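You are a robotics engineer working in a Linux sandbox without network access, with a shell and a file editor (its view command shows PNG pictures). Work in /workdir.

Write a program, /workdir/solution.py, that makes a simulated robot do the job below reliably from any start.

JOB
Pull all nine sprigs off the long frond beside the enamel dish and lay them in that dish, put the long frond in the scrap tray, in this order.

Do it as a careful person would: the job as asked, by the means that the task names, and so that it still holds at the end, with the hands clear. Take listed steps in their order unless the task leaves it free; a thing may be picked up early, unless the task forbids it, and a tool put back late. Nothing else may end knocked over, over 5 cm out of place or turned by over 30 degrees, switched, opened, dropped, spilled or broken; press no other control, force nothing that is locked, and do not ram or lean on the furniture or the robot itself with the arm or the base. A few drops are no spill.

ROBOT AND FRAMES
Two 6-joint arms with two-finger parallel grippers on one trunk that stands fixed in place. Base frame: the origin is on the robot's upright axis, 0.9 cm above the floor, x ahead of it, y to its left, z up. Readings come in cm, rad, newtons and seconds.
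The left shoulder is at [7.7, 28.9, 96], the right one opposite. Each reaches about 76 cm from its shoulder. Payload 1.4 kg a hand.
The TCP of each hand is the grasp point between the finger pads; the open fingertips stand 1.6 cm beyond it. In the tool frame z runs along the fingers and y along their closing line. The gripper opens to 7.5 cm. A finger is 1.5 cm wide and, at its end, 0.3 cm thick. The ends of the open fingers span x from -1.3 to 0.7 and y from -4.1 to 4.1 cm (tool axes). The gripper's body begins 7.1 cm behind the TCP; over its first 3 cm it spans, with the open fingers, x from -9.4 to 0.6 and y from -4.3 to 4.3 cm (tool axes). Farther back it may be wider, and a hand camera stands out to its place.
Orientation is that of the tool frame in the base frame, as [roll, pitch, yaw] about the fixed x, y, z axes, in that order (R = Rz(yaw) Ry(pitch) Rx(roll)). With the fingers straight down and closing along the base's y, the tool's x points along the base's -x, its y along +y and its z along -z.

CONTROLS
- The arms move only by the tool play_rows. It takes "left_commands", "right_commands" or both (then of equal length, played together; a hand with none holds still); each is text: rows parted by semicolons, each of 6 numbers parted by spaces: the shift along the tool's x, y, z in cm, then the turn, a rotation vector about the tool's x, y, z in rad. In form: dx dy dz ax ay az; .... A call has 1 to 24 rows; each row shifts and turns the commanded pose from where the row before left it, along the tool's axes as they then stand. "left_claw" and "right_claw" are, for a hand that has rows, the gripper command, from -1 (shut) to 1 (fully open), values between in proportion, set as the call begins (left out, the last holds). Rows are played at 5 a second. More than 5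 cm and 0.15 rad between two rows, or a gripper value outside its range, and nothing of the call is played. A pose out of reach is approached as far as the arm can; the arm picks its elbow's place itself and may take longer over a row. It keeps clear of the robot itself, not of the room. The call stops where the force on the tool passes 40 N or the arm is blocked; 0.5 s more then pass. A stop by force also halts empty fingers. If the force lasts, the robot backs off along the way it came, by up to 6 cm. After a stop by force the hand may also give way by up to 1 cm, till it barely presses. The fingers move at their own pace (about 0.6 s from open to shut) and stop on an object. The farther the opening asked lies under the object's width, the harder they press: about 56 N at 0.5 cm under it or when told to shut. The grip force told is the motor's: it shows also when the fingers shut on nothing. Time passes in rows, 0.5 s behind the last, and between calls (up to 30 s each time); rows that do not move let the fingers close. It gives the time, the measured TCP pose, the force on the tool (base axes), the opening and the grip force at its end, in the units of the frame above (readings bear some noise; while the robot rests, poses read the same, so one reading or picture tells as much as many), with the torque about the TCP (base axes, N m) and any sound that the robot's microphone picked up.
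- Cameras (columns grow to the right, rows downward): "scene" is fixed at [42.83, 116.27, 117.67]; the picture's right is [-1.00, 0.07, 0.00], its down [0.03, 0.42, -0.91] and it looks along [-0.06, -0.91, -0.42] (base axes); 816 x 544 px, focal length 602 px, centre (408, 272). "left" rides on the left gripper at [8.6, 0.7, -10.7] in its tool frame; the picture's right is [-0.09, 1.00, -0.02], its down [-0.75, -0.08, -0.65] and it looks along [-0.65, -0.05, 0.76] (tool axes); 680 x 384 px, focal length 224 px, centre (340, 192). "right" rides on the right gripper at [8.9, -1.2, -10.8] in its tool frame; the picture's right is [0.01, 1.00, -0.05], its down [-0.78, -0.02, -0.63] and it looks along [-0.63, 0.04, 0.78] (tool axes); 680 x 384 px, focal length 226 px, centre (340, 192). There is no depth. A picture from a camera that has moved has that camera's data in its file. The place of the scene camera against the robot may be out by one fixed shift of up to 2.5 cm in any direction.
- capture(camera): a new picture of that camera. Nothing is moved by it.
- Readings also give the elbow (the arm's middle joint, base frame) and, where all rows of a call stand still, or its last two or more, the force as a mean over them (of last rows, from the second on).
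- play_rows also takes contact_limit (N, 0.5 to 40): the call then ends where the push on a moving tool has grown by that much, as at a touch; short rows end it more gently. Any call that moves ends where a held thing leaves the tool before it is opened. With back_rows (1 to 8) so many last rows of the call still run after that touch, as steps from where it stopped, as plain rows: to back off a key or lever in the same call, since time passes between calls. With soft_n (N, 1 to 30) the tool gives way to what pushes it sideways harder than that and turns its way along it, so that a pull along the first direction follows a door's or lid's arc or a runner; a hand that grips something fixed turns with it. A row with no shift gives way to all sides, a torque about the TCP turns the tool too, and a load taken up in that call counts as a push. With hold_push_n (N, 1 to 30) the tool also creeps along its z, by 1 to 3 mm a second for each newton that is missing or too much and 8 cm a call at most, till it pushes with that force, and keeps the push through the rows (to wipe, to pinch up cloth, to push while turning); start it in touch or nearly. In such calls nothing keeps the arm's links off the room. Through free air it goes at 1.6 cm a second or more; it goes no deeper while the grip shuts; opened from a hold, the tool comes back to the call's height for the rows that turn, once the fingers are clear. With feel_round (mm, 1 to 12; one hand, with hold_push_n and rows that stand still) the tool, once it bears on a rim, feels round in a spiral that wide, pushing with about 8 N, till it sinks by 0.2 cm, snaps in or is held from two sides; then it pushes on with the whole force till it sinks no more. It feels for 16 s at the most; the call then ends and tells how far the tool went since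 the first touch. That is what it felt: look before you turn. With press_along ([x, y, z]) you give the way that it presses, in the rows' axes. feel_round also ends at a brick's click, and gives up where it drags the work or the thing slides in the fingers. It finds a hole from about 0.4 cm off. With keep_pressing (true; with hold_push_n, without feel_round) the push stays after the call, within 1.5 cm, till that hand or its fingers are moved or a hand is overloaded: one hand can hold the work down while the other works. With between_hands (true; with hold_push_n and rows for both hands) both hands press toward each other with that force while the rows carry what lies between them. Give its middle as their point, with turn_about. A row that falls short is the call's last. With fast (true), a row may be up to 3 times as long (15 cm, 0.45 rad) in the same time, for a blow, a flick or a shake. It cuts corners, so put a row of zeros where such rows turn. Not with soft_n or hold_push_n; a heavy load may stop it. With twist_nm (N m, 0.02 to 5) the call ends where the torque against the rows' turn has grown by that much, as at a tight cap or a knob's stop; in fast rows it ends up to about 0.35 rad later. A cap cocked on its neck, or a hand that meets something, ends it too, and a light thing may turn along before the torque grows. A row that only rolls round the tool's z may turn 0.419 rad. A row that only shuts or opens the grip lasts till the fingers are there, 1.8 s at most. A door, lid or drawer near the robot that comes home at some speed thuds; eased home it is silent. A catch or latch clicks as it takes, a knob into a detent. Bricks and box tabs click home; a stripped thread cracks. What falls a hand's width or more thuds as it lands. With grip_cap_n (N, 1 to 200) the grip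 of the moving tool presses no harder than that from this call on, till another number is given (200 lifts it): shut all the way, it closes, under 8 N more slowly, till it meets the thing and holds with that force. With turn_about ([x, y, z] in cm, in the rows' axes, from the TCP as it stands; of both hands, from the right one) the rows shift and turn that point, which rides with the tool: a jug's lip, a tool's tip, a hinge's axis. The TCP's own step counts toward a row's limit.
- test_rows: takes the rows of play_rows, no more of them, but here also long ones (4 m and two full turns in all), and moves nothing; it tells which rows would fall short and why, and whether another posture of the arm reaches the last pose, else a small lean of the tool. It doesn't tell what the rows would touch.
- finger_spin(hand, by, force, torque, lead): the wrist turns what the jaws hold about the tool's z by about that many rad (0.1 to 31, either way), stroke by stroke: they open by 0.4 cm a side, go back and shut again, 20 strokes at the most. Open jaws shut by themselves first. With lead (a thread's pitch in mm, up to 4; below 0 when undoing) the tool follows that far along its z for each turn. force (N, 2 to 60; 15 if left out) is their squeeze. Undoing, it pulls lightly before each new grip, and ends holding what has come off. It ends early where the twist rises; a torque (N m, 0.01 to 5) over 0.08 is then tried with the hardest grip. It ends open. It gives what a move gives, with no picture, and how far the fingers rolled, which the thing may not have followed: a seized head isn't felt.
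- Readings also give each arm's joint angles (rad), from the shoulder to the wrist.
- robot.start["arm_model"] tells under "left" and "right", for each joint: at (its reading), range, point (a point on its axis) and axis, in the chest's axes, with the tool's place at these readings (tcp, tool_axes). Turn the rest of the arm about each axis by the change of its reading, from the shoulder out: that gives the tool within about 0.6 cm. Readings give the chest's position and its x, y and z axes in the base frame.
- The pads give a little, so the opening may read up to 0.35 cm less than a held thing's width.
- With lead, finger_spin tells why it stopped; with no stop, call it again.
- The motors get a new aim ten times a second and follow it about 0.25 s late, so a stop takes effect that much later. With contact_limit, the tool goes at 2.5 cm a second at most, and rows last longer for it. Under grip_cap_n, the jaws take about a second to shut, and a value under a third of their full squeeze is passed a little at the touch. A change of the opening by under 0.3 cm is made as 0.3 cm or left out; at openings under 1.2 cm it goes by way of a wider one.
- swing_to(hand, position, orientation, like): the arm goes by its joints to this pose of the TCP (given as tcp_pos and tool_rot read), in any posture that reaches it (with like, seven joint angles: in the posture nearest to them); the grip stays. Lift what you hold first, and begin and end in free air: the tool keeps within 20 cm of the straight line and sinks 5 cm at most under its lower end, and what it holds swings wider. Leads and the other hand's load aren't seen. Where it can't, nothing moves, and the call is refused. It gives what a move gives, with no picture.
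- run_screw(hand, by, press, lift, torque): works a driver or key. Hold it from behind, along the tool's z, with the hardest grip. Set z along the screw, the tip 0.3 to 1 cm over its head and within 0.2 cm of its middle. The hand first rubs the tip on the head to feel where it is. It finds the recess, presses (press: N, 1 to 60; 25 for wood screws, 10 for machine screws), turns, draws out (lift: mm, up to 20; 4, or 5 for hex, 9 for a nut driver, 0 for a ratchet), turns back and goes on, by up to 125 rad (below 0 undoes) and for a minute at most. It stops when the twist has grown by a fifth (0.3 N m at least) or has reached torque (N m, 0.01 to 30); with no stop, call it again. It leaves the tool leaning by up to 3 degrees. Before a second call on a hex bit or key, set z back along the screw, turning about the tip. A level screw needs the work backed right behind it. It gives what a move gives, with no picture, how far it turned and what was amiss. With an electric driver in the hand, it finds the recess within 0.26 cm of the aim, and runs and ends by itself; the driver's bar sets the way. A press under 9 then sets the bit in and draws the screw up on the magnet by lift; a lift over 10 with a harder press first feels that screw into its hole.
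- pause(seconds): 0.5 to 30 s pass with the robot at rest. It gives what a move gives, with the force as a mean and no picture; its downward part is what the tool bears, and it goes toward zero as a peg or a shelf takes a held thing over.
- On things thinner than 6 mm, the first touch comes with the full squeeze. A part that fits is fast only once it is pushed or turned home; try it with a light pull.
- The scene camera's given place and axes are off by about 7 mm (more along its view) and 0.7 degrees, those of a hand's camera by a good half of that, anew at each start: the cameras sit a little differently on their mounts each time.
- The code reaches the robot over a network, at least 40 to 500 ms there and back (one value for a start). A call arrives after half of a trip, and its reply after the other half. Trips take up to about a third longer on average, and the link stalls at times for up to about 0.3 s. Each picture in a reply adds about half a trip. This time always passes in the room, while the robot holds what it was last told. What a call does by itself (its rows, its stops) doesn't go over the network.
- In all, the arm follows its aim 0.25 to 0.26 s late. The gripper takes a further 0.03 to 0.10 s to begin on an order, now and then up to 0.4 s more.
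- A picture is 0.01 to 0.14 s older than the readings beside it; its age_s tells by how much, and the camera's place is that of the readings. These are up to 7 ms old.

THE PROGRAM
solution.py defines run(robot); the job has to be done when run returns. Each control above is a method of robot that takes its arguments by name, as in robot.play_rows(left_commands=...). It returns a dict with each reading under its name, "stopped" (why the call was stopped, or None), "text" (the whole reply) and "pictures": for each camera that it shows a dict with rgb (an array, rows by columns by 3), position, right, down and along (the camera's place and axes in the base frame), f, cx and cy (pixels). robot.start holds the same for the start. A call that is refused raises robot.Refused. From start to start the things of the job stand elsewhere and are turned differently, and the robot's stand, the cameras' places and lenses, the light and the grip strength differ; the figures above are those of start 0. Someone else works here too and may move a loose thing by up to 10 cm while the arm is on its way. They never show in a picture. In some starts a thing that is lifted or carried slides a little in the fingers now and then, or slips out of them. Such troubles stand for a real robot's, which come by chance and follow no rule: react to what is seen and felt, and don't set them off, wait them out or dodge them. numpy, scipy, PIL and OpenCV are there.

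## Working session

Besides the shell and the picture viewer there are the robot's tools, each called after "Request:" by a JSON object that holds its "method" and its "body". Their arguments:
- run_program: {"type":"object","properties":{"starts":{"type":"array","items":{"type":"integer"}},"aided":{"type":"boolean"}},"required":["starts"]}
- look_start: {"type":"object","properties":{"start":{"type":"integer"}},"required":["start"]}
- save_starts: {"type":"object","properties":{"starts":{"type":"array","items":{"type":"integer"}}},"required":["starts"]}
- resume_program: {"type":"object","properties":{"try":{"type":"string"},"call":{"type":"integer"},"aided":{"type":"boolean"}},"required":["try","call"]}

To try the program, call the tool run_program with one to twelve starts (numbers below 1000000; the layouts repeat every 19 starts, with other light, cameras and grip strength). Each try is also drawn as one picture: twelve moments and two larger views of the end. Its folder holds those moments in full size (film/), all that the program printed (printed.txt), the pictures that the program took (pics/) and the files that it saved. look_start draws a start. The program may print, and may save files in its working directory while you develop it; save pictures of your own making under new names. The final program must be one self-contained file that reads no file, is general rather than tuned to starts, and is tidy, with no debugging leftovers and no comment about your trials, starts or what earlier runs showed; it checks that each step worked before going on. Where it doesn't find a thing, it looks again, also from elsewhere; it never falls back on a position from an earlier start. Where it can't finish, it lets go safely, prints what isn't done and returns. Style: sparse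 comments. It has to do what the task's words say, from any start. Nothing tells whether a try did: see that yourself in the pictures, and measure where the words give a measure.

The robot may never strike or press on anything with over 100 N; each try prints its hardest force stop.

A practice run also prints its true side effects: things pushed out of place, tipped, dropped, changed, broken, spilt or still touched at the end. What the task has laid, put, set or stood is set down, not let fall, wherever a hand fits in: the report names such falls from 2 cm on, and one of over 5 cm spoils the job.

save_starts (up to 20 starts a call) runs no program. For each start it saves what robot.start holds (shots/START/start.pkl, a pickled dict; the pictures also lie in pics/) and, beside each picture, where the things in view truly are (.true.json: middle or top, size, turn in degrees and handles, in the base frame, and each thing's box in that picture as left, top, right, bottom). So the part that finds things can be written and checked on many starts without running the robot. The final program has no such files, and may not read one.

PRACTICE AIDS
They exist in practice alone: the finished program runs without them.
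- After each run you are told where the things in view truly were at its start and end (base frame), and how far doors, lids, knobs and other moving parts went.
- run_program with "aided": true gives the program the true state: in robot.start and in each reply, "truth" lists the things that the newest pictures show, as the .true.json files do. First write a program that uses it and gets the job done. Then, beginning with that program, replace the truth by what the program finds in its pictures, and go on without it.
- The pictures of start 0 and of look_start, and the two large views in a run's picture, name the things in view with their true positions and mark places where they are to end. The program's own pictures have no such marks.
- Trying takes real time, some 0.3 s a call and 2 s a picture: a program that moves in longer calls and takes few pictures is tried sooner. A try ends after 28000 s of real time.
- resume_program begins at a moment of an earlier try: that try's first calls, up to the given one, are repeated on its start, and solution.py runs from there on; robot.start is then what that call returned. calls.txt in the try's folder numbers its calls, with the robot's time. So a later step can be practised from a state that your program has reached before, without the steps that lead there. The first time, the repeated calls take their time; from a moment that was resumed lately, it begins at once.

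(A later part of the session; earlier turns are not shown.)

```bash
cd /workdir; cat parts/p6_job.py
```

```text
# ---------------------------------------------------------------- the job

SPRIG_GRIP, FIRST_STEM_GRIP, STEM_GRIP = 1.5, 7, 45
SPRIG_PULL = 2.4
# How far the frond may be from its expected pose: along, across, up; roll, pitch, yaw.
SLIGHT_DOUBT = np.array([0.8, 0.8, 0.5, 0.05, 0.03, 0.04])
WIDE_DOUBT = np.array([2.0, 2.0, 2.0, 0.15, 0.1, 0.1])
# Which of these a picture of the bare stem can tell.
FROM_ABOVE, FROM_BEHIND, FROM_ASIDE = np.maximum([[1, 1, 0, 0, 0, 1], [0, 1, 0, 0, 0, 1], [1, 1, 0, 0, 1, 0]], 0.02)
MOST_STEPS, MOST_SETBACKS_IN_A_ROW, MOST_TRIES, MOST_SEARCHES = 70, 5, 3, 6


class Job:
    def __init__(self, robot):
        self.left, self.right = Arm(robot, "left"), Arm(robot, "right")
        self.left.other, self.right.other = self.right, self.left
        self.site = Site()
        self.dish, self.tray = self.site.dish, self.site.tray
        self.frond = self.holder = self.placing = self.load = None
        self.attached = list(range(len(SPRIG_ROOTS)))
        self.tries, self.times_missed = np.zeros((2, len(SPRIG_ROOTS)))
        self.laid = self.setbacks = self.searches = 0
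        self.located = self.gathered = False

    @property
    def bench(self):
        return self.dish.pose.p[2]

    @property
    def frond_pose(self):
        """While a hand holds the frond, its placing is kept in that hand's frame."""
        return self.holder.pose @ self.placing if self.holder else self.placing

    @property
    def scrapped(self):
        if self.holder or not (self.gathered and self.located):
            return False
        ends = (self.tray.pose.inverse @ self.placing)(STEM_ENDS)
        return self.tray.edge_distance(ends).max() < 0 and ends[:, 2].max() < self.tray.height / 2

    def set_frond(self, pose, holder):
        self.holder, self.placing = holder, holder.pose.inverse @ pose if holder else pose

    def check_hold(self):
        if self.holder and self.holder.empty:
            self.set_frond(self.holder.last_full @ self.placing, None)
            raise Setback("the frond slipped out of the hand")

    # ---- finding things

    def find_dish(self):
        arm, heights = self.left, (71, 73, 75, 77, 79)
        pose = None if self.setbacks else self.dish.find(arm.look(), heights)
        for y in (10, 35, -10):
            pose = pose or self.dish.find(arm.look_at([45, y, 75], 0, 36), heights)
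        if pose is None:
            raise Setback("the dish wasn't found")
        views = arm.calibrate([arm.look_at(pose.p, yaw, height + 2 * self.setbacks)
                               for yaw, height in ((-0.7, 26), (0, 30), (0.5, 26))])
        poses = [self.dish.find(view, heights) for view in views]
        if None in poses:
            raise Setback("the dish wasn't seen from every side")
        skew, self.dish.pose = wrist_skew(views, poses)
        arm.skew = arm.skew + skew
        note("dish", truth_error(self.dish.pose, name="enamel dish"))  #dbg

    def find_tray(self):
        arm, height = self.left, 30 + 2 * self.setbacks
        for beyond in (41, 52, 30):
            self.tray.pose = self.tray.find(arm.look_at(self.dish.pose.p + [0, beyond, 0], 0, height + 3), [self.bench])
            if self.tray.pose and self.tray.follow(arm.look_at(self.tray.pose.p, self.tray.pose.yaw - np.pi / 2, height)):
                note("tray", truth_error(self.tray.pose, name="scrap tray"))  #dbg
                return
        self.tray.pose = None
        raise Setback("the scrap tray wasn't found")

    def search_frond(self, near):
        """Rough pose of the lying frond, and the arm that looks at it."""
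        for aside in (0, -13, 13, -30, 30):
            spot = lifted(near[:2] + [0, aside], self.bench)
            arm = self.left if spot[1] > 0 and self.frond else self.right
            if abs(arm.other.pose.p[1] - spot[1]) < 35:
                arm.other.park(self.bench + 20)
            view = arm.look_at(spot, 0, 30 + 2 * self.setbacks, 0.4)
            if self.frond:
                self.follow_nearer_vessel(view)
            self.dish.mark_clutter(view)
            rough = spot_frond(view, spot, self.attached, self.placing and self.placing.yaw)
            if rough:
                return rough, arm
        raise Setback("the frond wasn't found")

    def learn_frond(self):
        rough, arm = self.search_frond(self.dish.pose.p - [0, 40, 0])
        middle = rough([18, 0, 0])
        rough = spot_frond(arm.look_at(middle, rough.yaw - 1.0, 28), middle, self.attached)
        if rough is None:
            raise Setback("the frond wasn't found")
        stations = ((0, (5, 16, 26, 36)), (-np.pi / 2, (31, 13)), (-np.pi, (35, 25, 15, 4)))
        views = [arm.look_at(rough([along, 0, 0]), rough.yaw + turn, 20, 0.4)
                 for turn, places in stations for along in places]
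        self.frond = Frond(arm.calibrate(views), rough)
        arm.skew = arm.skew + self.frond.skew
        self.set_frond(self.frond.pose, None)
        self.located = True
        row = self.tray.pose.p - middle
        self.site.strip = Pose.level(self.dish.pose.p, np.arctan2(row[1], row[0]))
        self.site.near_end = self.site.strip.inverse(self.frond.pose.p)[0]
        note("learnt", truth_error(self.frond.pose))  #dbg

    def locate_frond(self):
        self.placing, arm = self.search_frond(self.placing(STEM_MIDDLE))
        view = arm.look_at(self.placing(STEM_MIDDLE), self.placing.yaw % np.pi - np.pi / 2, 26)
        self.follow_nearer_vessel(view)
        for _ in range(2):
            if self.attached:
                self.sight_frond(view, WIDE_DOUBT)
            else:
                self.sight_stem(view, WIDE_DOUBT * FROM_ABOVE)
                self.placing = self.site.resting_pose(self.placing)
        self.located = True
        note("located", truth_error(self.placing), "in tray frame", (self.tray.pose.inverse @ self.placing)([[0, 0, 0], [33, 0, 0]]).ravel(), "tray", truth_error(self.tray.pose, name="scrap tray"))  #dbg

    def sight(self, view, doubt, guesses, least_fit):
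        """Bring the frond's pose up to date from a picture; guesses are lists of the sprigs that it may have."""
        self.check_hold()
        about = self.placing.inverse(FINGERTIP) if self.holder else STEM_MIDDLE
        for sprigs in guesses:
            pose, fit = self.frond.track(view, self.frond_pose, sprigs, about, doubt)
            note("    sight", fit, "x", self.frond.last[0][:3], np.degrees(self.frond.last[0][3:]).round(1), truth_error(pose), "tilt", np.degrees(pose.R[2, :2]).round(1))  #dbg
            if fit > least_fit:
                return self.set_frond(pose, self.holder)
        raise Setback("the frond isn't where it was expected")

    def sight_stem(self, view, doubt):
        self.dish.mark_clutter(view)
        self.sight(view, doubt, [[]], 0.55)

    def sight_frond(self, view, doubt=SLIGHT_DOUBT, least_fit=0.6):
        self.dish.mark_clutter(view)
        guesses = [self.attached] + [self.sprigs_seen(view)] * bool(self.holder)
        self.sight(view, doubt * (1 if guesses[-1] else FROM_ABOVE), guesses, least_fit)
        seen = self.sprigs_seen(view)
        self.times_missed += 1
        self.times_missed[seen] = 0
        popped_unasked = self.left.pops + len(self.attached) > len(SPRIG_ROOTS)
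        in_doubt = [sprig for sprig in self.attached if self.times_missed[sprig] < 3 and not popped_unasked]
        if seen != self.attached: note("ATTACHED", self.attached, "->", seen, in_doubt, self.frond.leafiness(view, self.frond_pose))  #dbg
        self.attached = sorted({*seen, *in_doubt})

    def sprigs_seen(self, view):
        return [sprig for sprig, leafy in enumerate(self.frond.leafiness(view, self.frond_pose))
                if (not leafy < 0.1 if sprig in self.attached else leafy > 0.25 and self.tries[sprig] < MOST_TRIES)]

    def follow_nearer_vessel(self, view):
        min(self.dish, self.tray, key=lambda vessel: np.linalg.norm(vessel.pose.p - view.tool.p)).follow(view)

    def follow_dish(self, arm, view):
        """Keep up with the dish; if it has gone from the picture, look from higher up."""
        if not self.dish.follow(view):
            for aside in (0, 12, -12):
                if self.dish.follow(arm.look_at(self.dish.pose.p + [0, aside, 0], 0, 28)):
                    raise Setback("the dish was moved")
            raise Setback("the dish wasn't found")

    def survey(self):
        """Draw the frond back, and look over it and the dish from above."""
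        self.draw_back()
        view = self.left.look_at(self.dish.pose([-15, 1, 0]), self.site.strip.yaw - 1.7, 33, 0.44)
        self.follow_dish(self.left, view)
        self.dish.take_stock(view)
        self.check_hold()
        try:
            self.sight_frond(view)
        except Setback:
            if self.setbacks < 1 and self.attached:
                self.sight_frond(self.holder.look(), WIDE_DOUBT)
                self.sight_frond(view)
            elif len(self.attached) > 2:
                raise
        return view

    # ---- handling the frond

    def line_up(self, arm, grasp, above, within):
        """Bring the hand to a height over a grasp on the frond, by its own camera."""
        goal = (self.frond_pose @ grasp.tool).shifted(above * UP)
        # A lying frond may have been pushed along, so that one pair of sprigs passes for the next.
        least_fit = 0.86 - 0.04 * self.setbacks if self.attached and not self.holder else 0.6
        for _ in range(5):
            arm.settle(goal, within=0.68 * within)
            if arm is self.left and grasp.width < 1:
                self.sight_stem(arm.look(), SLIGHT_DOUBT * FROM_BEHIND)
            else:
                self.sight_frond(arm.look(), least_fit=least_fit)
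            goal = (self.frond_pose @ grasp.tool).shifted(above * UP)
            miss = goal.inverse(arm.pose(FINGERTIP)) - FINGERTIP
            note("   line_up", above, miss, np.degrees(rotvec(goal.R.T @ arm.pose.R)).round(1))  #dbg
            if abs(miss[1]) < within and np.linalg.norm(miss) < 2.5 * within:
                return goal
        raise Setback(f"the {arm.side} hand didn't come into line")

    def close_in(self, arm, grasp, above=0.0):
        expected = self.frond_pose(grasp.tips)
        goal = self.line_up(arm, grasp, 3.6 - above, 0.6)
        droop = (expected - self.frond_pose(grasp.tips))[2]
        if self.holder and droop > 0.6:
            self.holder.shift(droop * UP)
            goal = self.line_up(arm, grasp, 3.6, 0.6)
        arm.settle(goal, within=0.2, tries=2)
        self.line_up(arm, grasp, above, 0.15)

    def grip_stem(self, arm):
        pose = self.frond_pose
        if not 0.1 < arm.grip(FIRST_STEM_GRIP) < 1.0:
            raise Setback(f"the {arm.side} hand missed the stem")
        note("   width", arm.opening)  #dbg
        return pose

    def pick_up_frond(self):
        pose, self.located = self.frond_pose, False
        options = [(grasp.cost + 10, self.right, grasp) for grasp in butt_grasps()]
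        if not self.attached:
            options += [(grasp.cost + 5 * (not self.site.is_clear((pose @ grasp.tool).shifted(UP), grasp.opening)),
                         self.left, grasp) for grasp in middle_grasps() if self.left.slack(pose @ grasp.tool) > 0
                        and self.site.plan_scrapping(self.left, grasp.tool)]
        options = [(cost, arm, grasp) for cost, arm, grasp in options if arm.slack((pose @ grasp.tool).shifted(2 * UP)) > 0.03]
        if not options:
            raise Setback("the frond is out of reach")
        _, arm, grasp = min(options, key=lambda option: option[0])
        note("pick", arm.side, grasp.tips, grasp.tool.R[:, 2])  #dbg
        if np.linalg.norm(arm.other.pose.p - pose(grasp.tips)) < 45:
            arm.other.park(self.bench + 20)
        arm.move((pose @ grasp.tool).shifted(6 * UP))
        arm.open(grasp.opening)
        self.close_in(arm, grasp, 0.4)
        arm.touch_down((self.frond_pose @ grasp.tool).p[2] - 0.6)
        self.set_frond(self.grip_stem(arm), arm)
        tip_up = -0.03 * bool(self.attached) * pose.R[:, 1]
        arm.move(arm.aim.turned(tip_up, arm.aim(FINGERTIP)).shifted(1.5 * UP), 3)
        arm.grip(STEM_GRIP)
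        arm.shift(max(self.bench + CARRY_HEIGHT - self.frond_pose(grasp.tips * [1, 0, 0])[2], 0) * UP)
        self.sight_frond(arm.look())

    def carry_frond(self, pose):
        """Level the frond at the new height where it is, then take it there; going ahead, its tip is kept high."""
        now, hold = self.frond_pose, self.placing.inverse
        level = Pose.level(lifted(now.p[:2], pose.p[2]), now.yaw)
        if now([[0, 0, 0], [STEM_LENGTH, 8, 0], [STEM_LENGTH, -8, 0]])[:, 2].min() < pose.p[2] - 0.7:
            self.holder.settle(level @ hold, within=0.3, tries=2)
        if now.inverse(pose.p)[0] > 2:
            raised = Pose(0.6 * UP, rot([0, -0.06, 0])) @ hold
            self.holder.move(pose @ raised, 12, [level @ raised] * 2)
        self.holder.settle(pose @ hold, 12, within=0.3, tries=2)

    def draw_back(self, through=None):
        """Take the frond away from the dish; given a spot, the stem keeps running through that."""
        if self.holder is not self.right:
            return
        now, hold = self.frond_pose, self.placing.inverse
        spots = [self.dish.pose([-17, 0, 0])] + [through] * (through is not None)
        rest = self.site.plan_rest(self.holder, hold, spots)
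        if through is not None:
            way = [Pose.level(butt, np.arctan2(*(through - butt)[1::-1])) @ hold
                   if np.linalg.norm(through - butt) < STEM_LENGTH + 6 else rest @ hold
                   for butt in np.linspace(now.p, rest.p, 11)[1:]]
            self.holder.move(way[-1], 12, [tool for tool in way if np.linalg.norm(tool.p - way[-1].p) > 1])
        elif np.linalg.norm(rest.p - now.p) > 4:
            self.carry_frond(rest)

    def plan_meeting(self, grasps, pull=None):
        return self.site.plan_meeting(self.holder, self.placing, grasps, self.frond.outline(self.attached), pull)

    def meet(self, pose, grasp):
        """Bring the frond to a pose and the free hand over the grasp; who makes room goes first."""
        arm = self.holder.other
        note("MEET", arm.side, self.attached[-1:], "cost", grasp.cost, "at", self.dish.pose.inverse(pose(grasp.tips)), np.degrees(pose.yaw), "tips", grasp.tips, np.degrees(hand_yaw(grasp.tool)), grasp.tool.R[2, :2], "w", grasp.width, grasp.opening)  #dbg
        nearing = ((pose @ self.placing.inverse).p - self.holder.pose.p) @ (arm.pose.p - self.holder.pose.p) > 0
        tool = pose @ grasp.tool
        over_tip = None
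        if arm is self.left and grasp.width < 1:
            over_tip = arm.viewpoint(pose([STEM_LENGTH, 0, 0]), hand_yaw(tool), 23)
            beside = pose([STEM_LENGTH - 5, 6, 2])
            tool = hand_at(beside, min(pose.yaw - np.pi / 2, arm.bearing(beside) + 1.4), 0.6)
        if not nearing:
            self.carry_frond(pose)
        arm.settle(tool.shifted(7 * UP), 16, within=1.0, tries=1)
        arm.open(grasp.opening)
        if nearing:
            self.carry_frond(pose)
        if over_tip:
            self.sight_stem(arm.look(), WIDE_DOUBT * FROM_ASIDE)
            # Coming from the same side to the look and to the grasp takes up the joints' play alike.
            arm.move(over_tip, via=[over_tip.shifted(4 * pose.R[:, 0])])
            self.sight_stem(arm.look(), WIDE_DOUBT * FROM_ABOVE)
        self.close_in(arm, grasp)

    def hand_over(self, grasps):
        giver, taker = self.holder, self.holder.other
        plan = self.plan_meeting(grasps)
        if plan is None:
            raise Setback("the hands can't meet on the stem")
        self.meet(*plan[1:])
        if self.setbacks:
            taker.shift(-0.7 * min(self.setbacks, 2) * UP)
        pose = self.grip_stem(taker)
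        taker.grip(STEM_GRIP)
        self.set_frond(pose, taker)
        giver.open(3)
        giver.shift(8 * np.sign((giver.pose.p - taker.pose.p) @ pose.R[:, 0]) * pose.R[:, 0] + 7 * UP, 8)

    def take_butt_back(self):
        self.hand_over(air_grasps([2.1], (-0.85, -0.7)))

    # ---- sprigs

    def pluck(self):
        self.survey()
        if not self.attached:
            return
        arm, sprig = self.left, self.attached[-1]
        hull, others = self.frond.hulls[sprig], self.frond.outline(self.attached[:-1])
        points = np.vstack([self.frond.leaves[sprig], lifted(SPRIG_ROOTS[sprig], STEM_RADIUS)])
        grasps = edge_grasps(points, others, (0, -0.15, 0.15, -0.3, 0.3))
        plan = self.plan_meeting(grasps, SPRIG_PULL * SPRIG_DIRECTIONS[sprig])
        note("plan", sprig, plan and plan[0])  #dbg
        steep_hold = self.placing.R[2, 0] < 0.6
        if sprig < 6 and steep_hold and (plan is None or plan[0] > (3.5 if sprig < 4 else 13)):
            bare = max(self.frond.hulls[i][:, 0].max() for i in self.attached) + 5
            return self.hand_over(air_grasps([min(bare + more, STEM_LENGTH - 1.5) for more in (0, 3, 6, 9)], (0.3, 0.5)))
        if plan is None:
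            raise Setback("the hands can't meet at the next sprig")
        _, pose, grasp = plan
        self.meet(pose, grasp)
        if sprig not in self.attached:
            raise Setback("the next sprig is no longer on the frond")
        outward = self.frond_pose.R @ SPRIG_DIRECTIONS[sprig]
        away = squared(arm.aim).shifted(SPRIG_PULL * outward)
        self.pull_off(sprig, grasp, outward)
        self.load = arm, grasp, hull
        arm.move(away, 6, [Pose(lifted(away.p[:2], arm.aim.p[2]), arm.aim.R)])
        self.tries[sprig] = MOST_TRIES
        self.draw_back(self.frond_pose(grasp.tips * [1, -0.4, 0]))

    def pull_off(self, sprig, grasp, outward):
        """Pinch the sprig and lift it; if it doesn't pop off then, draw the hands apart till it does."""
        arm, pops = self.left, self.left.pops
        self.tries[sprig] += 1
        pulls = [(arm, 2 * UP), (arm, 3 * outward)] + [(self.holder, -1.5 * outward), (arm, UP / 2)] * 4
        done = 0  #dbg
        with contextlib.suppress(Setback):
            arm.grip(SPRIG_GRIP)
            width = arm.opening  #dbg
            for puller, pull in pulls:
                if arm.pops > pops or arm.empty or arm.pushing:
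                    break
                puller.shift(pull, 3)
                done += 1  #dbg
        note("   PULL", sprig, round(np.degrees(hand_yaw(grasp.tool))), round(float(grasp.width), 1), locals().get("width"), arm.opening, done, arm.pops - pops)  #dbg
        if arm.pops > pops or (arm.empty and self.tries[sprig] > 1):
            self.attached.remove(sprig)
        if arm.pops == pops or arm.empty:
            arm.open(grasp.opening)
            raise Setback("no sprig came away in the fingers")

    def lay(self):
        arm, grasp, hull = self.load

        def check_load():
            if arm.opening < 0.3:
                self.load = None
                raise Setback("a sprig slipped out of the hand")

        check_load()
        self.draw_back()
        if self.holder is None:
            arm.other.park(self.bench + 20)
        place = self.site.plan_laying(arm, grasp, hull)
        if place is None:
            raise Setback("no place in the dish is within reach")
        note("  LAY", place(FINGERTIP), np.degrees(hand_yaw(self.dish.pose @ place)), place.R[2, 2])  #dbg
        planned = self.dish.pose @ place
        if self.dish.edge_distance(self.dish.pose.inverse(arm.pose.p)) > -3.5:
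            arm.settle(hovering(squared(arm.aim), self.bench + CROSSING_HEIGHT), within=0.5, tries=1)
            arm.move(hovering(planned, self.bench + CROSSING_HEIGHT), 12)
        arm.settle(hovering(planned, self.bench + HOVER_HEIGHT), 12, within=0.6)
        self.follow_dish(arm, arm.look())
        tool = self.dish.pose @ place
        if np.linalg.norm(tool.p - planned.p) > 2.5:
            raise Setback("the dish was moved")
        arm.settle(hovering(tool, self.bench + HOVER_HEIGHT), within=0.35, tries=2)
        arm.shift((tool.p[2] - max(arm.aim.p[2], arm.pose.p[2])) * UP)
        check_load()
        note("   release", arm.pose.p - tool.p, arm.opening)  #dbg
        self.load = None
        self.laid += 1
        arm.open(max(arm.opening, grasp.width) + RELEASE)
        arm.move(hovering(arm.aim, self.bench + CROSSING_HEIGHT), 5)
        arm.open(FULL_OPENING)
        arm.shift(4 * UP, 8)

    def gather(self):
        """Look for a sprig that has come to lie outside the dish, and pick it up."""
        if self.holder is self.left:
            self.bring_stem()
        arm = self.holder.other
        if arm is self.left:
            view = self.survey()
        else:
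            view = arm.look_at(self.dish.pose.p, 0, 28, 0.42)
            self.follow_dish(arm, view)
        if self.attached:
            return
        leaves = self.site.stray_leaves(view, self.dish.pose.p, 21)
        for along in (-26, -46):
            if leaves is None and self.laid < len(SPRIG_ROOTS):
                spot = self.site.strip([along, 0, 0])
                view = arm.look_at(spot, 0, 28, 0.42) if arm is self.right else view
                leaves = self.site.stray_leaves(view, spot, 18)
        self.searches += 1
        if leaves is not None and self.searches < MOST_SEARCHES:
            if self.pick_up_sprig(arm, leaves):
                return
            if arm is self.left:
                return self.take_stem_over()
        if leaves is not None:
            print("Not done: a sprig outside the dish couldn't be picked up.")
        self.gathered = True

    def pick_up_sprig(self, arm, leaves):
        """False if the arm can't reach it."""
        bench = Pose(self.bench * UP)
        rim = bench.inverse(self.dish.pose(self.dish.edge))
        grasp = None
        for height in (10, 4.5, 4.5):
            hull, middle = convex(leaves[:, :2]), leaves[:, :2].mean(0)
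            grasps = edge_grasps(hull, middle, rim, (0, -0.15, 0.15)) or edge_grasps(hull, middle, rim[:0])
            note("STRAY", arm.side, self.dish.pose.inverse(leaves.mean(0)), len(leaves), len(grasps))  #dbg
            grasps.sort(key=lambda way: way.cost + (3 * np.abs(way.tool.R - grasp.tool.R).max() if grasp else 0))
            grasp = next((way for way in grasps if arm.slack(bench @ way.tool) > 0.06
                          and self.site.is_clear((bench @ way.tool).shifted(3 * UP), way.opening)), None)
            if grasp is None:
                return False
            arm.open(grasp.opening)
            arm.settle((bench @ grasp.tool).shifted(height * UP), 12, within=0.3)
            leaves = self.site.stray_leaves(arm.look(), lifted(middle, self.bench), 4)
            if leaves is None:
                raise Setback("a loose sprig went out of sight")
        tool = bench @ grasp.tool
        on_rim = self.dish.edge_distance(self.dish.pose.inverse(tool.p)) < 2.5
        arm.settle(tool.shifted((3.5 if on_rim else 1.2) * UP), within=0.3, tries=1)
        arm.touch_down(tool.p[2])
        if arm.grip(SPRIG_GRIP) < 0.5:
            raise Setback("the fingers shut on no sprig")
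        self.load = arm, grasp, hull
        self.laid -= self.laid == len(SPRIG_ROOTS)
        arm.move(hovering(arm.aim, self.bench + CROSSING_HEIGHT), 6)
        return True

    # ---- the stem

    def take_stem_over(self):
        if self.setbacks > 1:
            self.survey()
        grasps = air_grasps(STEM_LENGTH / 2 + np.arange(0, 10, 3), (0.3, 0.15, 0.45))
        self.hand_over([grasp for grasp in grasps if self.site.plan_scrapping(self.left, grasp.tool)])

    def bring_stem(self):
        """Carry the stem to where the camera sees the tray's near end; gives the tool's pose in the tray."""
        arm, hold, strip = self.left, self.placing.inverse, self.site.strip
        place = self.site.plan_scrapping(arm, hold)
        if place is None:
            raise Setback("the scrap tray is out of reach")
        self.right.park(self.bench + 20)
        short = (self.tray.pose @ place).shifted(strip.R @ [-14, 0, 4.6])
        if np.linalg.norm(short.p - arm.pose.p) > 3:
            arm.settle(Pose(lifted(arm.pose.p[:2], short.p[2]), arm.aim.R), within=0.4, tries=2)
        for along, yaw in ((-6, -np.pi / 2), (6, -0.5)):
            turning = strip @ Pose.level([along, 5, 0], yaw) @ upright(hold)
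            if hand_yaw(turning) - hand_yaw(arm.pose) > 0.3 and strip.inverse(arm.pose.p)[0] < along:
                arm.move(Pose(lifted(turning.p[:2], short.p[2] + 0.4), turning.R), 12)
        arm.settle(short, 10, within=0.6, tries=1)
        self.check_hold()
        return place

    def scrap_stem(self):
        arm, place = self.left, self.bring_stem()
        planned = self.tray.pose @ place
        if not self.tray.follow(arm.look()):
            self.tray.follow(arm.look_at(self.tray.pose([-6, 0, 0]), self.tray.pose.yaw - 1.0, 34))
            raise Setback("the scrap tray wasn't where it was expected")
        note("tray", truth_error(self.tray.pose, name="scrap tray"), "stem", truth_error(self.frond_pose))  #dbg
        tool = self.tray.pose @ place
        if np.linalg.norm(tool.p - planned.p) > 3:
            raise Setback("the scrap tray was moved")
        arm.settle(tool.shifted(4.6 * UP), 10, within=0.25)
        arm.settle(tool.shifted(0.4 * UP), within=0.3, tries=1)
        arm.touch_down(tool.p[2] - 0.3)
        note("stem", truth_error(self.frond_pose))  #dbg
        self.check_hold()
        self.set_frond(self.frond_pose, None)
        arm.open(2.0)
        arm.shift(8 * UP, 8)

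    # ---- the order of work

    def next_step(self):
        if self.frond is None:
            return self.learn_frond if self.tray.pose else self.find_tray if self.dish.pose else self.find_dish
        if self.load:
            return self.lay
        if self.holder is None:
            return self.pick_up_frond if self.located else self.locate_frond
        if self.attached:
            return self.pluck if self.holder is self.right else self.take_butt_back
        if not self.gathered:
            return self.gather
        return self.scrap_stem if self.holder is self.left else self.take_stem_over

    def back_off(self):
        for arm in (self.left, self.right):
            laden = self.load and self.load[0] is arm
            rise = self.bench + (6 if laden else 14) - arm.pose.p[2] if self.dish.pose else 0
            if arm is not self.holder and rise > 1:
                if not laden:
                    arm.open(max(arm.opening, 2.5))
                arm.shift(rise * UP, 8)

    def work(self):
        for _ in range(MOST_STEPS):
            try:
                self.check_hold()
                if self.setbacks:
                    self.back_off()
                note("==", self.next_step().__name__)  #dbg
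                self.next_step()()
                self.setbacks = 0
            except Setback as setback:
                note("SETBACK", setback)  #dbg
                self.setbacks += 1
                if self.setbacks > MOST_SETBACKS_IN_A_ROW:
                    raise
            if self.scrapped:
                return
        raise Setback("too many steps had to be repeated")

    def let_go(self):
        """Set down whatever the hands hold, and take them clear."""
        self.back_off()
        with contextlib.suppress(Setback):
            self.draw_back()
        for arm in {self.holder, self.load and self.load[0]} - {None}:
            arm.shift(min(self.bench + 5.5 - arm.pose.p[2], 0) * UP)
            arm.touch_down(self.bench + 2)
            arm.open(arm.opening + 1.5)
        self.holder = self.load = None
        self.back_off()


def run(robot):
    job = Job(robot)
    STATE["job"] = job  #dbg
    try:
        job.work()
    except (Setback, robot.Refused) as trouble:
        note("FAILED", trouble)  #dbg
        sprigs = "" if job.gathered else "not all sprigs are in the dish, and "
        print(f"Not done: {sprigs}the frond isn't in the scrap tray ({trouble}).")
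        with contextlib.suppress(Setback, robot.Refused):
            job.let_go()
```

```bash
cd /workdir; cat dev/mock.py; cat dev/m.sh dev/n.sh dev/g.sh dev/build.py dev/ed.py; cat dev/e13.py
```

```text
# logic-level mock: true perception, kinematic grasping, clearance checks
exec(open('/workdir/dev/t12.py').read())
import traceback,functools
STATE={};VERB=[False]
def truth_error(*a,**k): return ''
def note(*a):
    if VERB[0] or str(a[0]).split()[0] in('SETBACK','FAILED','ATTACHED','STRAY'): print('   ',W.step,*a)
    if a[0]=='==': W.step=a[1];W.steps.append(a[1])
class World:
    class Refused(Exception): pass
    def __init__(s,n,faults):
        s.start=pickle.load(open(f'shots/{n}/start.pkl','rb'));s.start.setdefault('text','')
        l,r,s.site,fr=layout(n);s.arm={'left':l,'right':r};s.pose={k:a.reading for k,a in s.arm.items()};s.w={'left':7.5,'right':7.5}
        s.frond=fr;s.z=fr.p[2];s.holds={};s.loose={};s.carry={};s.t=0;s.calls=0;s.pics=0;s.step='';s.steps=[];s.seen={};s.faults=faults;s.rng=np.random.default_rng(n)
    att=property(lambda s:[i for i in range(9) if i not in s.loose])
    def flag(s,what,v,lim):
        k=(s.step,what)
        if v<lim-.9 and '-f' in sys.argv: print('FLAG',k,len(s.att),round(v,1),*[(n,s.site.strip.inverse(P.p).round(1),round(np.degrees(hand_yaw(P))),P.R[:,2].round(2)) for n,P in s.pose.items()])
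        if v<lim: s.seen[k]=min(s.seen.get(k,9),round(float(v),2))
    def drop(s):
        p=s.site.resting_pose(s.frond);s.frond=p
    def check(s,side):
        P=s.pose[side];H=HandShape(s.w[side]);o='left' if side=='right' else 'right';HO=HandShape(s.w[o])
        s.flag('reach '+side,s.arm[side].chain.slack(P.p,P.R),-.02)
        s.flag('hands',min(H.distance(P,s.pose[o](HO.points)),HO.distance(s.pose[o],P(H.points))),2)
        s.flag('bench '+side,P(H.points)[:,2].min()-s.z,-.5)
        rims=np.vstack([v.pose(v.edge) for v in(s.site.dish,s.site.tray)]);s.flag('rim '+side,min(H.distance(P,rims),np.linalg.norm(rims-P(FINGERTIP),axis=1).min()),.3)
        pts=s.frond(F.outline(s.att)[::8]+.5*UP)
        for name,q in (('bowl '+side,P(H.points)),('bowl frond',pts)):
            a,b,c=s.site.strip.inverse(q).T;s.flag(name,np.where((a>-25)&(c<14),b+np.interp(c,(4,9),(14,11)),9).min(),-.5)
        for k in s.pose:
            if k not in s.holds: 
                h=HandShape(s.w[k]);h.low,h.high=h.low[2:],h.high[2:];s.flag('frond-'+k,h.distance(s.pose[k],pts),1.2)
        if s.holds and side=='right' and 'left' in s.carry and s.carry['left'][0] in s.loose:
            s.flag('frond-finger',min(np.linalg.norm((pts-s.pose['left']([0,y*2.2,0]))[:,:2],axis=1).min() for y in(-1,1)),2.0)
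        for y in(-1,1):
            q=P([.7,y*s.w[side]/2,1.6]);d=s.site.dish.pose.inverse(q)
            if abs(s.site.dish.edge_distance(d)+.3)<.9: s.flag('tip-rim '+side,d[2]-2.9,1.2)
        if s.holds: s.flag('front',-s.site.strip.inverse(s.frond([[15,0,0]]+[F.leaves[i].mean(0) for i in s.att]))[:,1].max(),-11)
        if s.holds: s.flag('frond-rim',np.linalg.norm(pts[:,None]-rims,axis=2).min(),1.2)
    def play_rows(s,grip_cap_n=None,**kw):
        side='left' if 'left_commands' in kw else 'right';text='';stop=None;s.calls+=1;s.t+=.7
        for f in list(s.faults):
            if f(s,side): s.faults.remove(f)
        for row in np.array([r.split() for r in kw[side+'_commands'].split(';')],float):
            assert np.linalg.norm(row[:3])<=5 and np.linalg.norm(row[3:])<=.15,row
            s.cmd=getattr(s,'cmd',dict(s.pose));P=s.cmd[side]=s.cmd[side]@Pose(row[:3],rot(row[3:]));s.t+=.2
            low=P([[-1.3,0,1.6],[.7,0,1.6]])[:,2].min();floor=s.z+.4*any(v.edge_distance(v.pose.inverse(P.p))<0 for v in(s.site.dish,s.site.tray))
            P=s.pose[side]=P.shifted(max(floor-low,0)*UP)
            if side in s.holds:
                if len(s.holds)>1: s.flag('tug',-np.abs(row).max(),-.01)
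                s.frond=P@s.holds[side]
            if side in s.carry:
                i,h=s.carry[side]
                if i not in s.loose and row.any(): text='heard: pop'
                if row.any(): s.loose[i]=P@h
            s.check(side)
        if side+'_claw' in kw:
            w=(kw[side+'_claw']+1)*3.75;P=s.pose[side];tip=s.frond.inverse(P(FINGERTIP))
            if w>0:
                s.w[side]=w
                if s.holds.pop(side,None) and not s.holds: s.flag('fall',s.z-s.frond(STEM_MIDDLE)[2],-2.4);s.drop()
                if side in s.carry: s.let(side)
            elif side not in s.holds and side not in s.carry:
                s.w[side]=0
                d=[np.linalg.norm(s.loose.get(i,s.frond)(F.leaves[i].mean(0))-P(FINGERTIP)) for i in range(9)];i=int(np.argmin(d))
                if abs(tip[1])<1 and -2.5<tip[2]<1 and 0<tip[0]<33: s.holds[side]=P.inverse@s.frond;s.w[side]=.45
                elif d[i]<2.8: s.carry[side]=(i,P.inverse@s.loose.get(i,s.frond));s.w[side]=3.8
        out={'stopped':stop,'text':text}
        for k,P in s.pose.items(): out.update({k+'_tcp_pos':P.p,k+'_tool_rot':Rotation.from_matrix(P.R).as_euler('xyz'),k+'_gripper_width':s.w[k],k+'_contact_force':[0,0,0]})
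        return out
    def let(s,side):
        i,_=s.carry.pop(side)
        if i in s.loose: s.loose[i]=Pose.level(lifted(s.loose[i].p[:2],s.z),s.loose[i].yaw)
    def capture(s,camera): s.pics+=1;return {'pictures':{camera:None}}
class MView:
    leaf=None
    def __init__(s,arm): s.tool=arm.pose;s.camera=arm.pose@arm.mount;s.wrist_axes=np.eye(3)
    def unhidden(s,x): return x
    def sample(s,image,grid):
        from scipy.spatial import cKDTree
        if not W.loose: return np.zeros(grid.shape[:2])
        P=np.vstack([p(F.leaves[i]) for i,p in W.loose.items()]);return np.float32(cKDTree(P[:,:2]).query(grid[...,:2],distance_upper_bound=.1)[0]<.1)
Arm.view=lambda s,p:MView(s);Arm.calibrate=lambda s,v:v
true_of=lambda v:(W.site.dish if isinstance(v,Dish) else W.site.tray).pose
Vessel.find=lambda s,*a:true_of(s);Vessel.fit=lambda s,*a:true_of(s);Dish.mark_clutter=lambda *a:None
def spot_frond(view,near,sprigs,yaw=None): note('spot',near,W.frond(STEM_MIDDLE));return W.frond if np.linalg.norm(W.frond(STEM_MIDDLE)-near)<20 else None
def _init(s,v,r): s.leaves,s.hulls,s.skew,s.pose=F.leaves,F.hulls,np.zeros(3),W.frond
Frond.__init__=_init;Frond.last=[np.zeros(6)]
Frond.track=lambda s,v,pose,*a:(W.frond,1.) if np.linalg.norm(pose(STEM_MIDDLE)-W.frond(STEM_MIDDLE))<3 else (pose,.3)
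Frond.leafiness=lambda s,v,p:np.array([.7*(i not in W.loose) for i in range(9)])
def when(step,count,calls,act):
    st={'n':0}
    def f(s,side):
        if s.step==step and s.steps.count(step)==count:
            st['n']+=1
            if st['n']>calls: act(s);return True
    return f
def slip(s):
    for k in s.holds: s.w[k]=0
    s.holds.clear();s.drop()
def slip_sprig(s):
    for k in list(s.carry): s.let(k);s.w[k]=0
def nudge(what,d):
    def act(s):
        if what=='frond': s.frond=s.frond.shifted(lifted(d))
        else: getattr(s.site,what).pose=getattr(s.site,what).pose.shifted(lifted(d))
    return act
def shed(i):
    def act(s): s.loose[i]=Pose.level(lifted(s.frond.p[:2],s.z),s.frond.yaw)
    return act
FAULTS=dict(none=lambda:[],nudge=lambda:[when('pick_up_frond',1,1,nudge('frond',[-5,-4])),when('lay',1,3,nudge('dish',[-4,4])),when('scrap_stem',1,3,nudge('tray',[2,9]))],
  slip=lambda:[when('pluck',1,1,slip),when('pluck',9,7,slip),when('lay',3,1,slip_sprig),when('scrap_stem',1,3,slip)],
  shed=lambda:[when('pluck',1,0,shed(1)),when('pluck',1,1,shed(8)),when('take_stem_over',1,0,slip)])
args=sys.argv[1:];VERB[0]='-v' in args
for n in [int(a) for a in args[1:] if a[0]!='-']:
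    W=World(n,FAULTS[args[0]]());t0=time.time()
    try: run(W)
    except Exception: print(traceback.format_exc()[-450:]);break
    D=W.site.dish;T=W.site.tray
    print(n,'in dish',sum(D.edge_distance(D.pose.inverse(p(F.leaves[i]))).max()<0 for i,p in W.loose.items()),'stem',T.edge_distance(T.pose.inverse(W.frond([[0,0,0],[33,0,0]]))).max().round(1),'regrips',W.steps.count('take_butt_back'),f"{W.t:.0f}s {W.calls} calls {W.pics} pics cpu {time.time()-t0:.0f}",*[f"{a}/{b}:{v}" for (a,b),v in W.seen.items()],flush=True)
cd /workdir
(python3 dev/mock.py $1 0 1 2 3 4 5 6 7 8 9 > /tmp/m1 2>&1 &  python3 dev/mock.py $1 10 11 12 13 14 15 16 17 18 > /tmp/m2 2>&1; wait); cat /tmp/m1 /tmp/m2 | sed 's/pluck.frond-left:1.1[0-9]*//; s/learn_frond.bowl right:[-0-9.]*//' | cut -c1-230 | head -${H:-45}
#!/bin/bash
for r in "$@"; do echo "## $r"; grep -e SETBACK -e FAILED -e ATTACHED -e STRAY -e SHORT -e 'not seen' -e Trace -e snap $r/notes.txt | cut -c1-150 | head -${N:-14}; grep -e 'PULL' $r/notes.txt | sed -E 's/^\[([0-9]+) .*PULL /\1:s/' | tr '\n' ';'; echo; tail -1 $r/notes.txt; done
#!/bin/bash
# notes between two calls
awk -v a=$2 -v b=$3 '{n=substr($1,2)+0} n>=a&&n<=b' runs/$1/notes.txt | sed 's/  */ /g; s/ [0-9]*s\]/]/; s/truetilt/T/' | cut -c1-${W:-150}
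import sys, glob, re
mode = sys.argv[1] if len(sys.argv) > 1 else 'dev'
src = "".join(open(f).read().rstrip('\n') + "\n\n\n" for f in sorted(glob.glob('/workdir/parts/p*.py'))).rstrip('\n') + "\n"
if mode == 'final':
    src = "".join(l for l in src.splitlines(True) if not l.rstrip().endswith('#dbg'))
else:
    for f in sys.argv[2:]: src += "\n" + open(f).read()
    src += open('/workdir/dev/wrap.py').read()
compile(src, 'solution.py', 'exec')
open('/workdir/solution.py', 'w').write(src)
print(len(src.splitlines()), 'lines')
def edit(name, *pairs):
    import glob
    p=glob.glob(f'/workdir/parts/{name}*')[0] if '/' not in name else name; s=open(p).read()
    for a,b in zip(pairs[::2],pairs[1::2]):
        if isinstance(a,tuple):
            i=s.index(a[0]); j=s.index(a[1],i); s=s[:i]+b+s[j:]
        else:
            assert s.count(a)==1,(s.count(a),a); s=s.replace(a,b)
    open(p,'w').write(s)
RESUME=('031_start109',241)
def run(robot):
    job=Job(robot);STATE['job']=job;a=job.left;Z='0 0 0 0 0 0'
    def go(n=2,**k):
        r=robot.play_rows(left_commands=';'.join([Z]*n),**k);return f"{r['left_gripper_width']}/{r['left_gripper_force']}"+'P'*('pop' in r['text'])
    for rep in range(3):
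        for cap,w in((1.5,0),(2.5,0),(3.5,0),(5,4.3),(200,4.3)):
            print(cap,w,go(4,grip_cap_n=cap,left_claw=w/3.75-1),go(),go(),go(),'|',go(1,left_claw=6.2/3.75-1))
```

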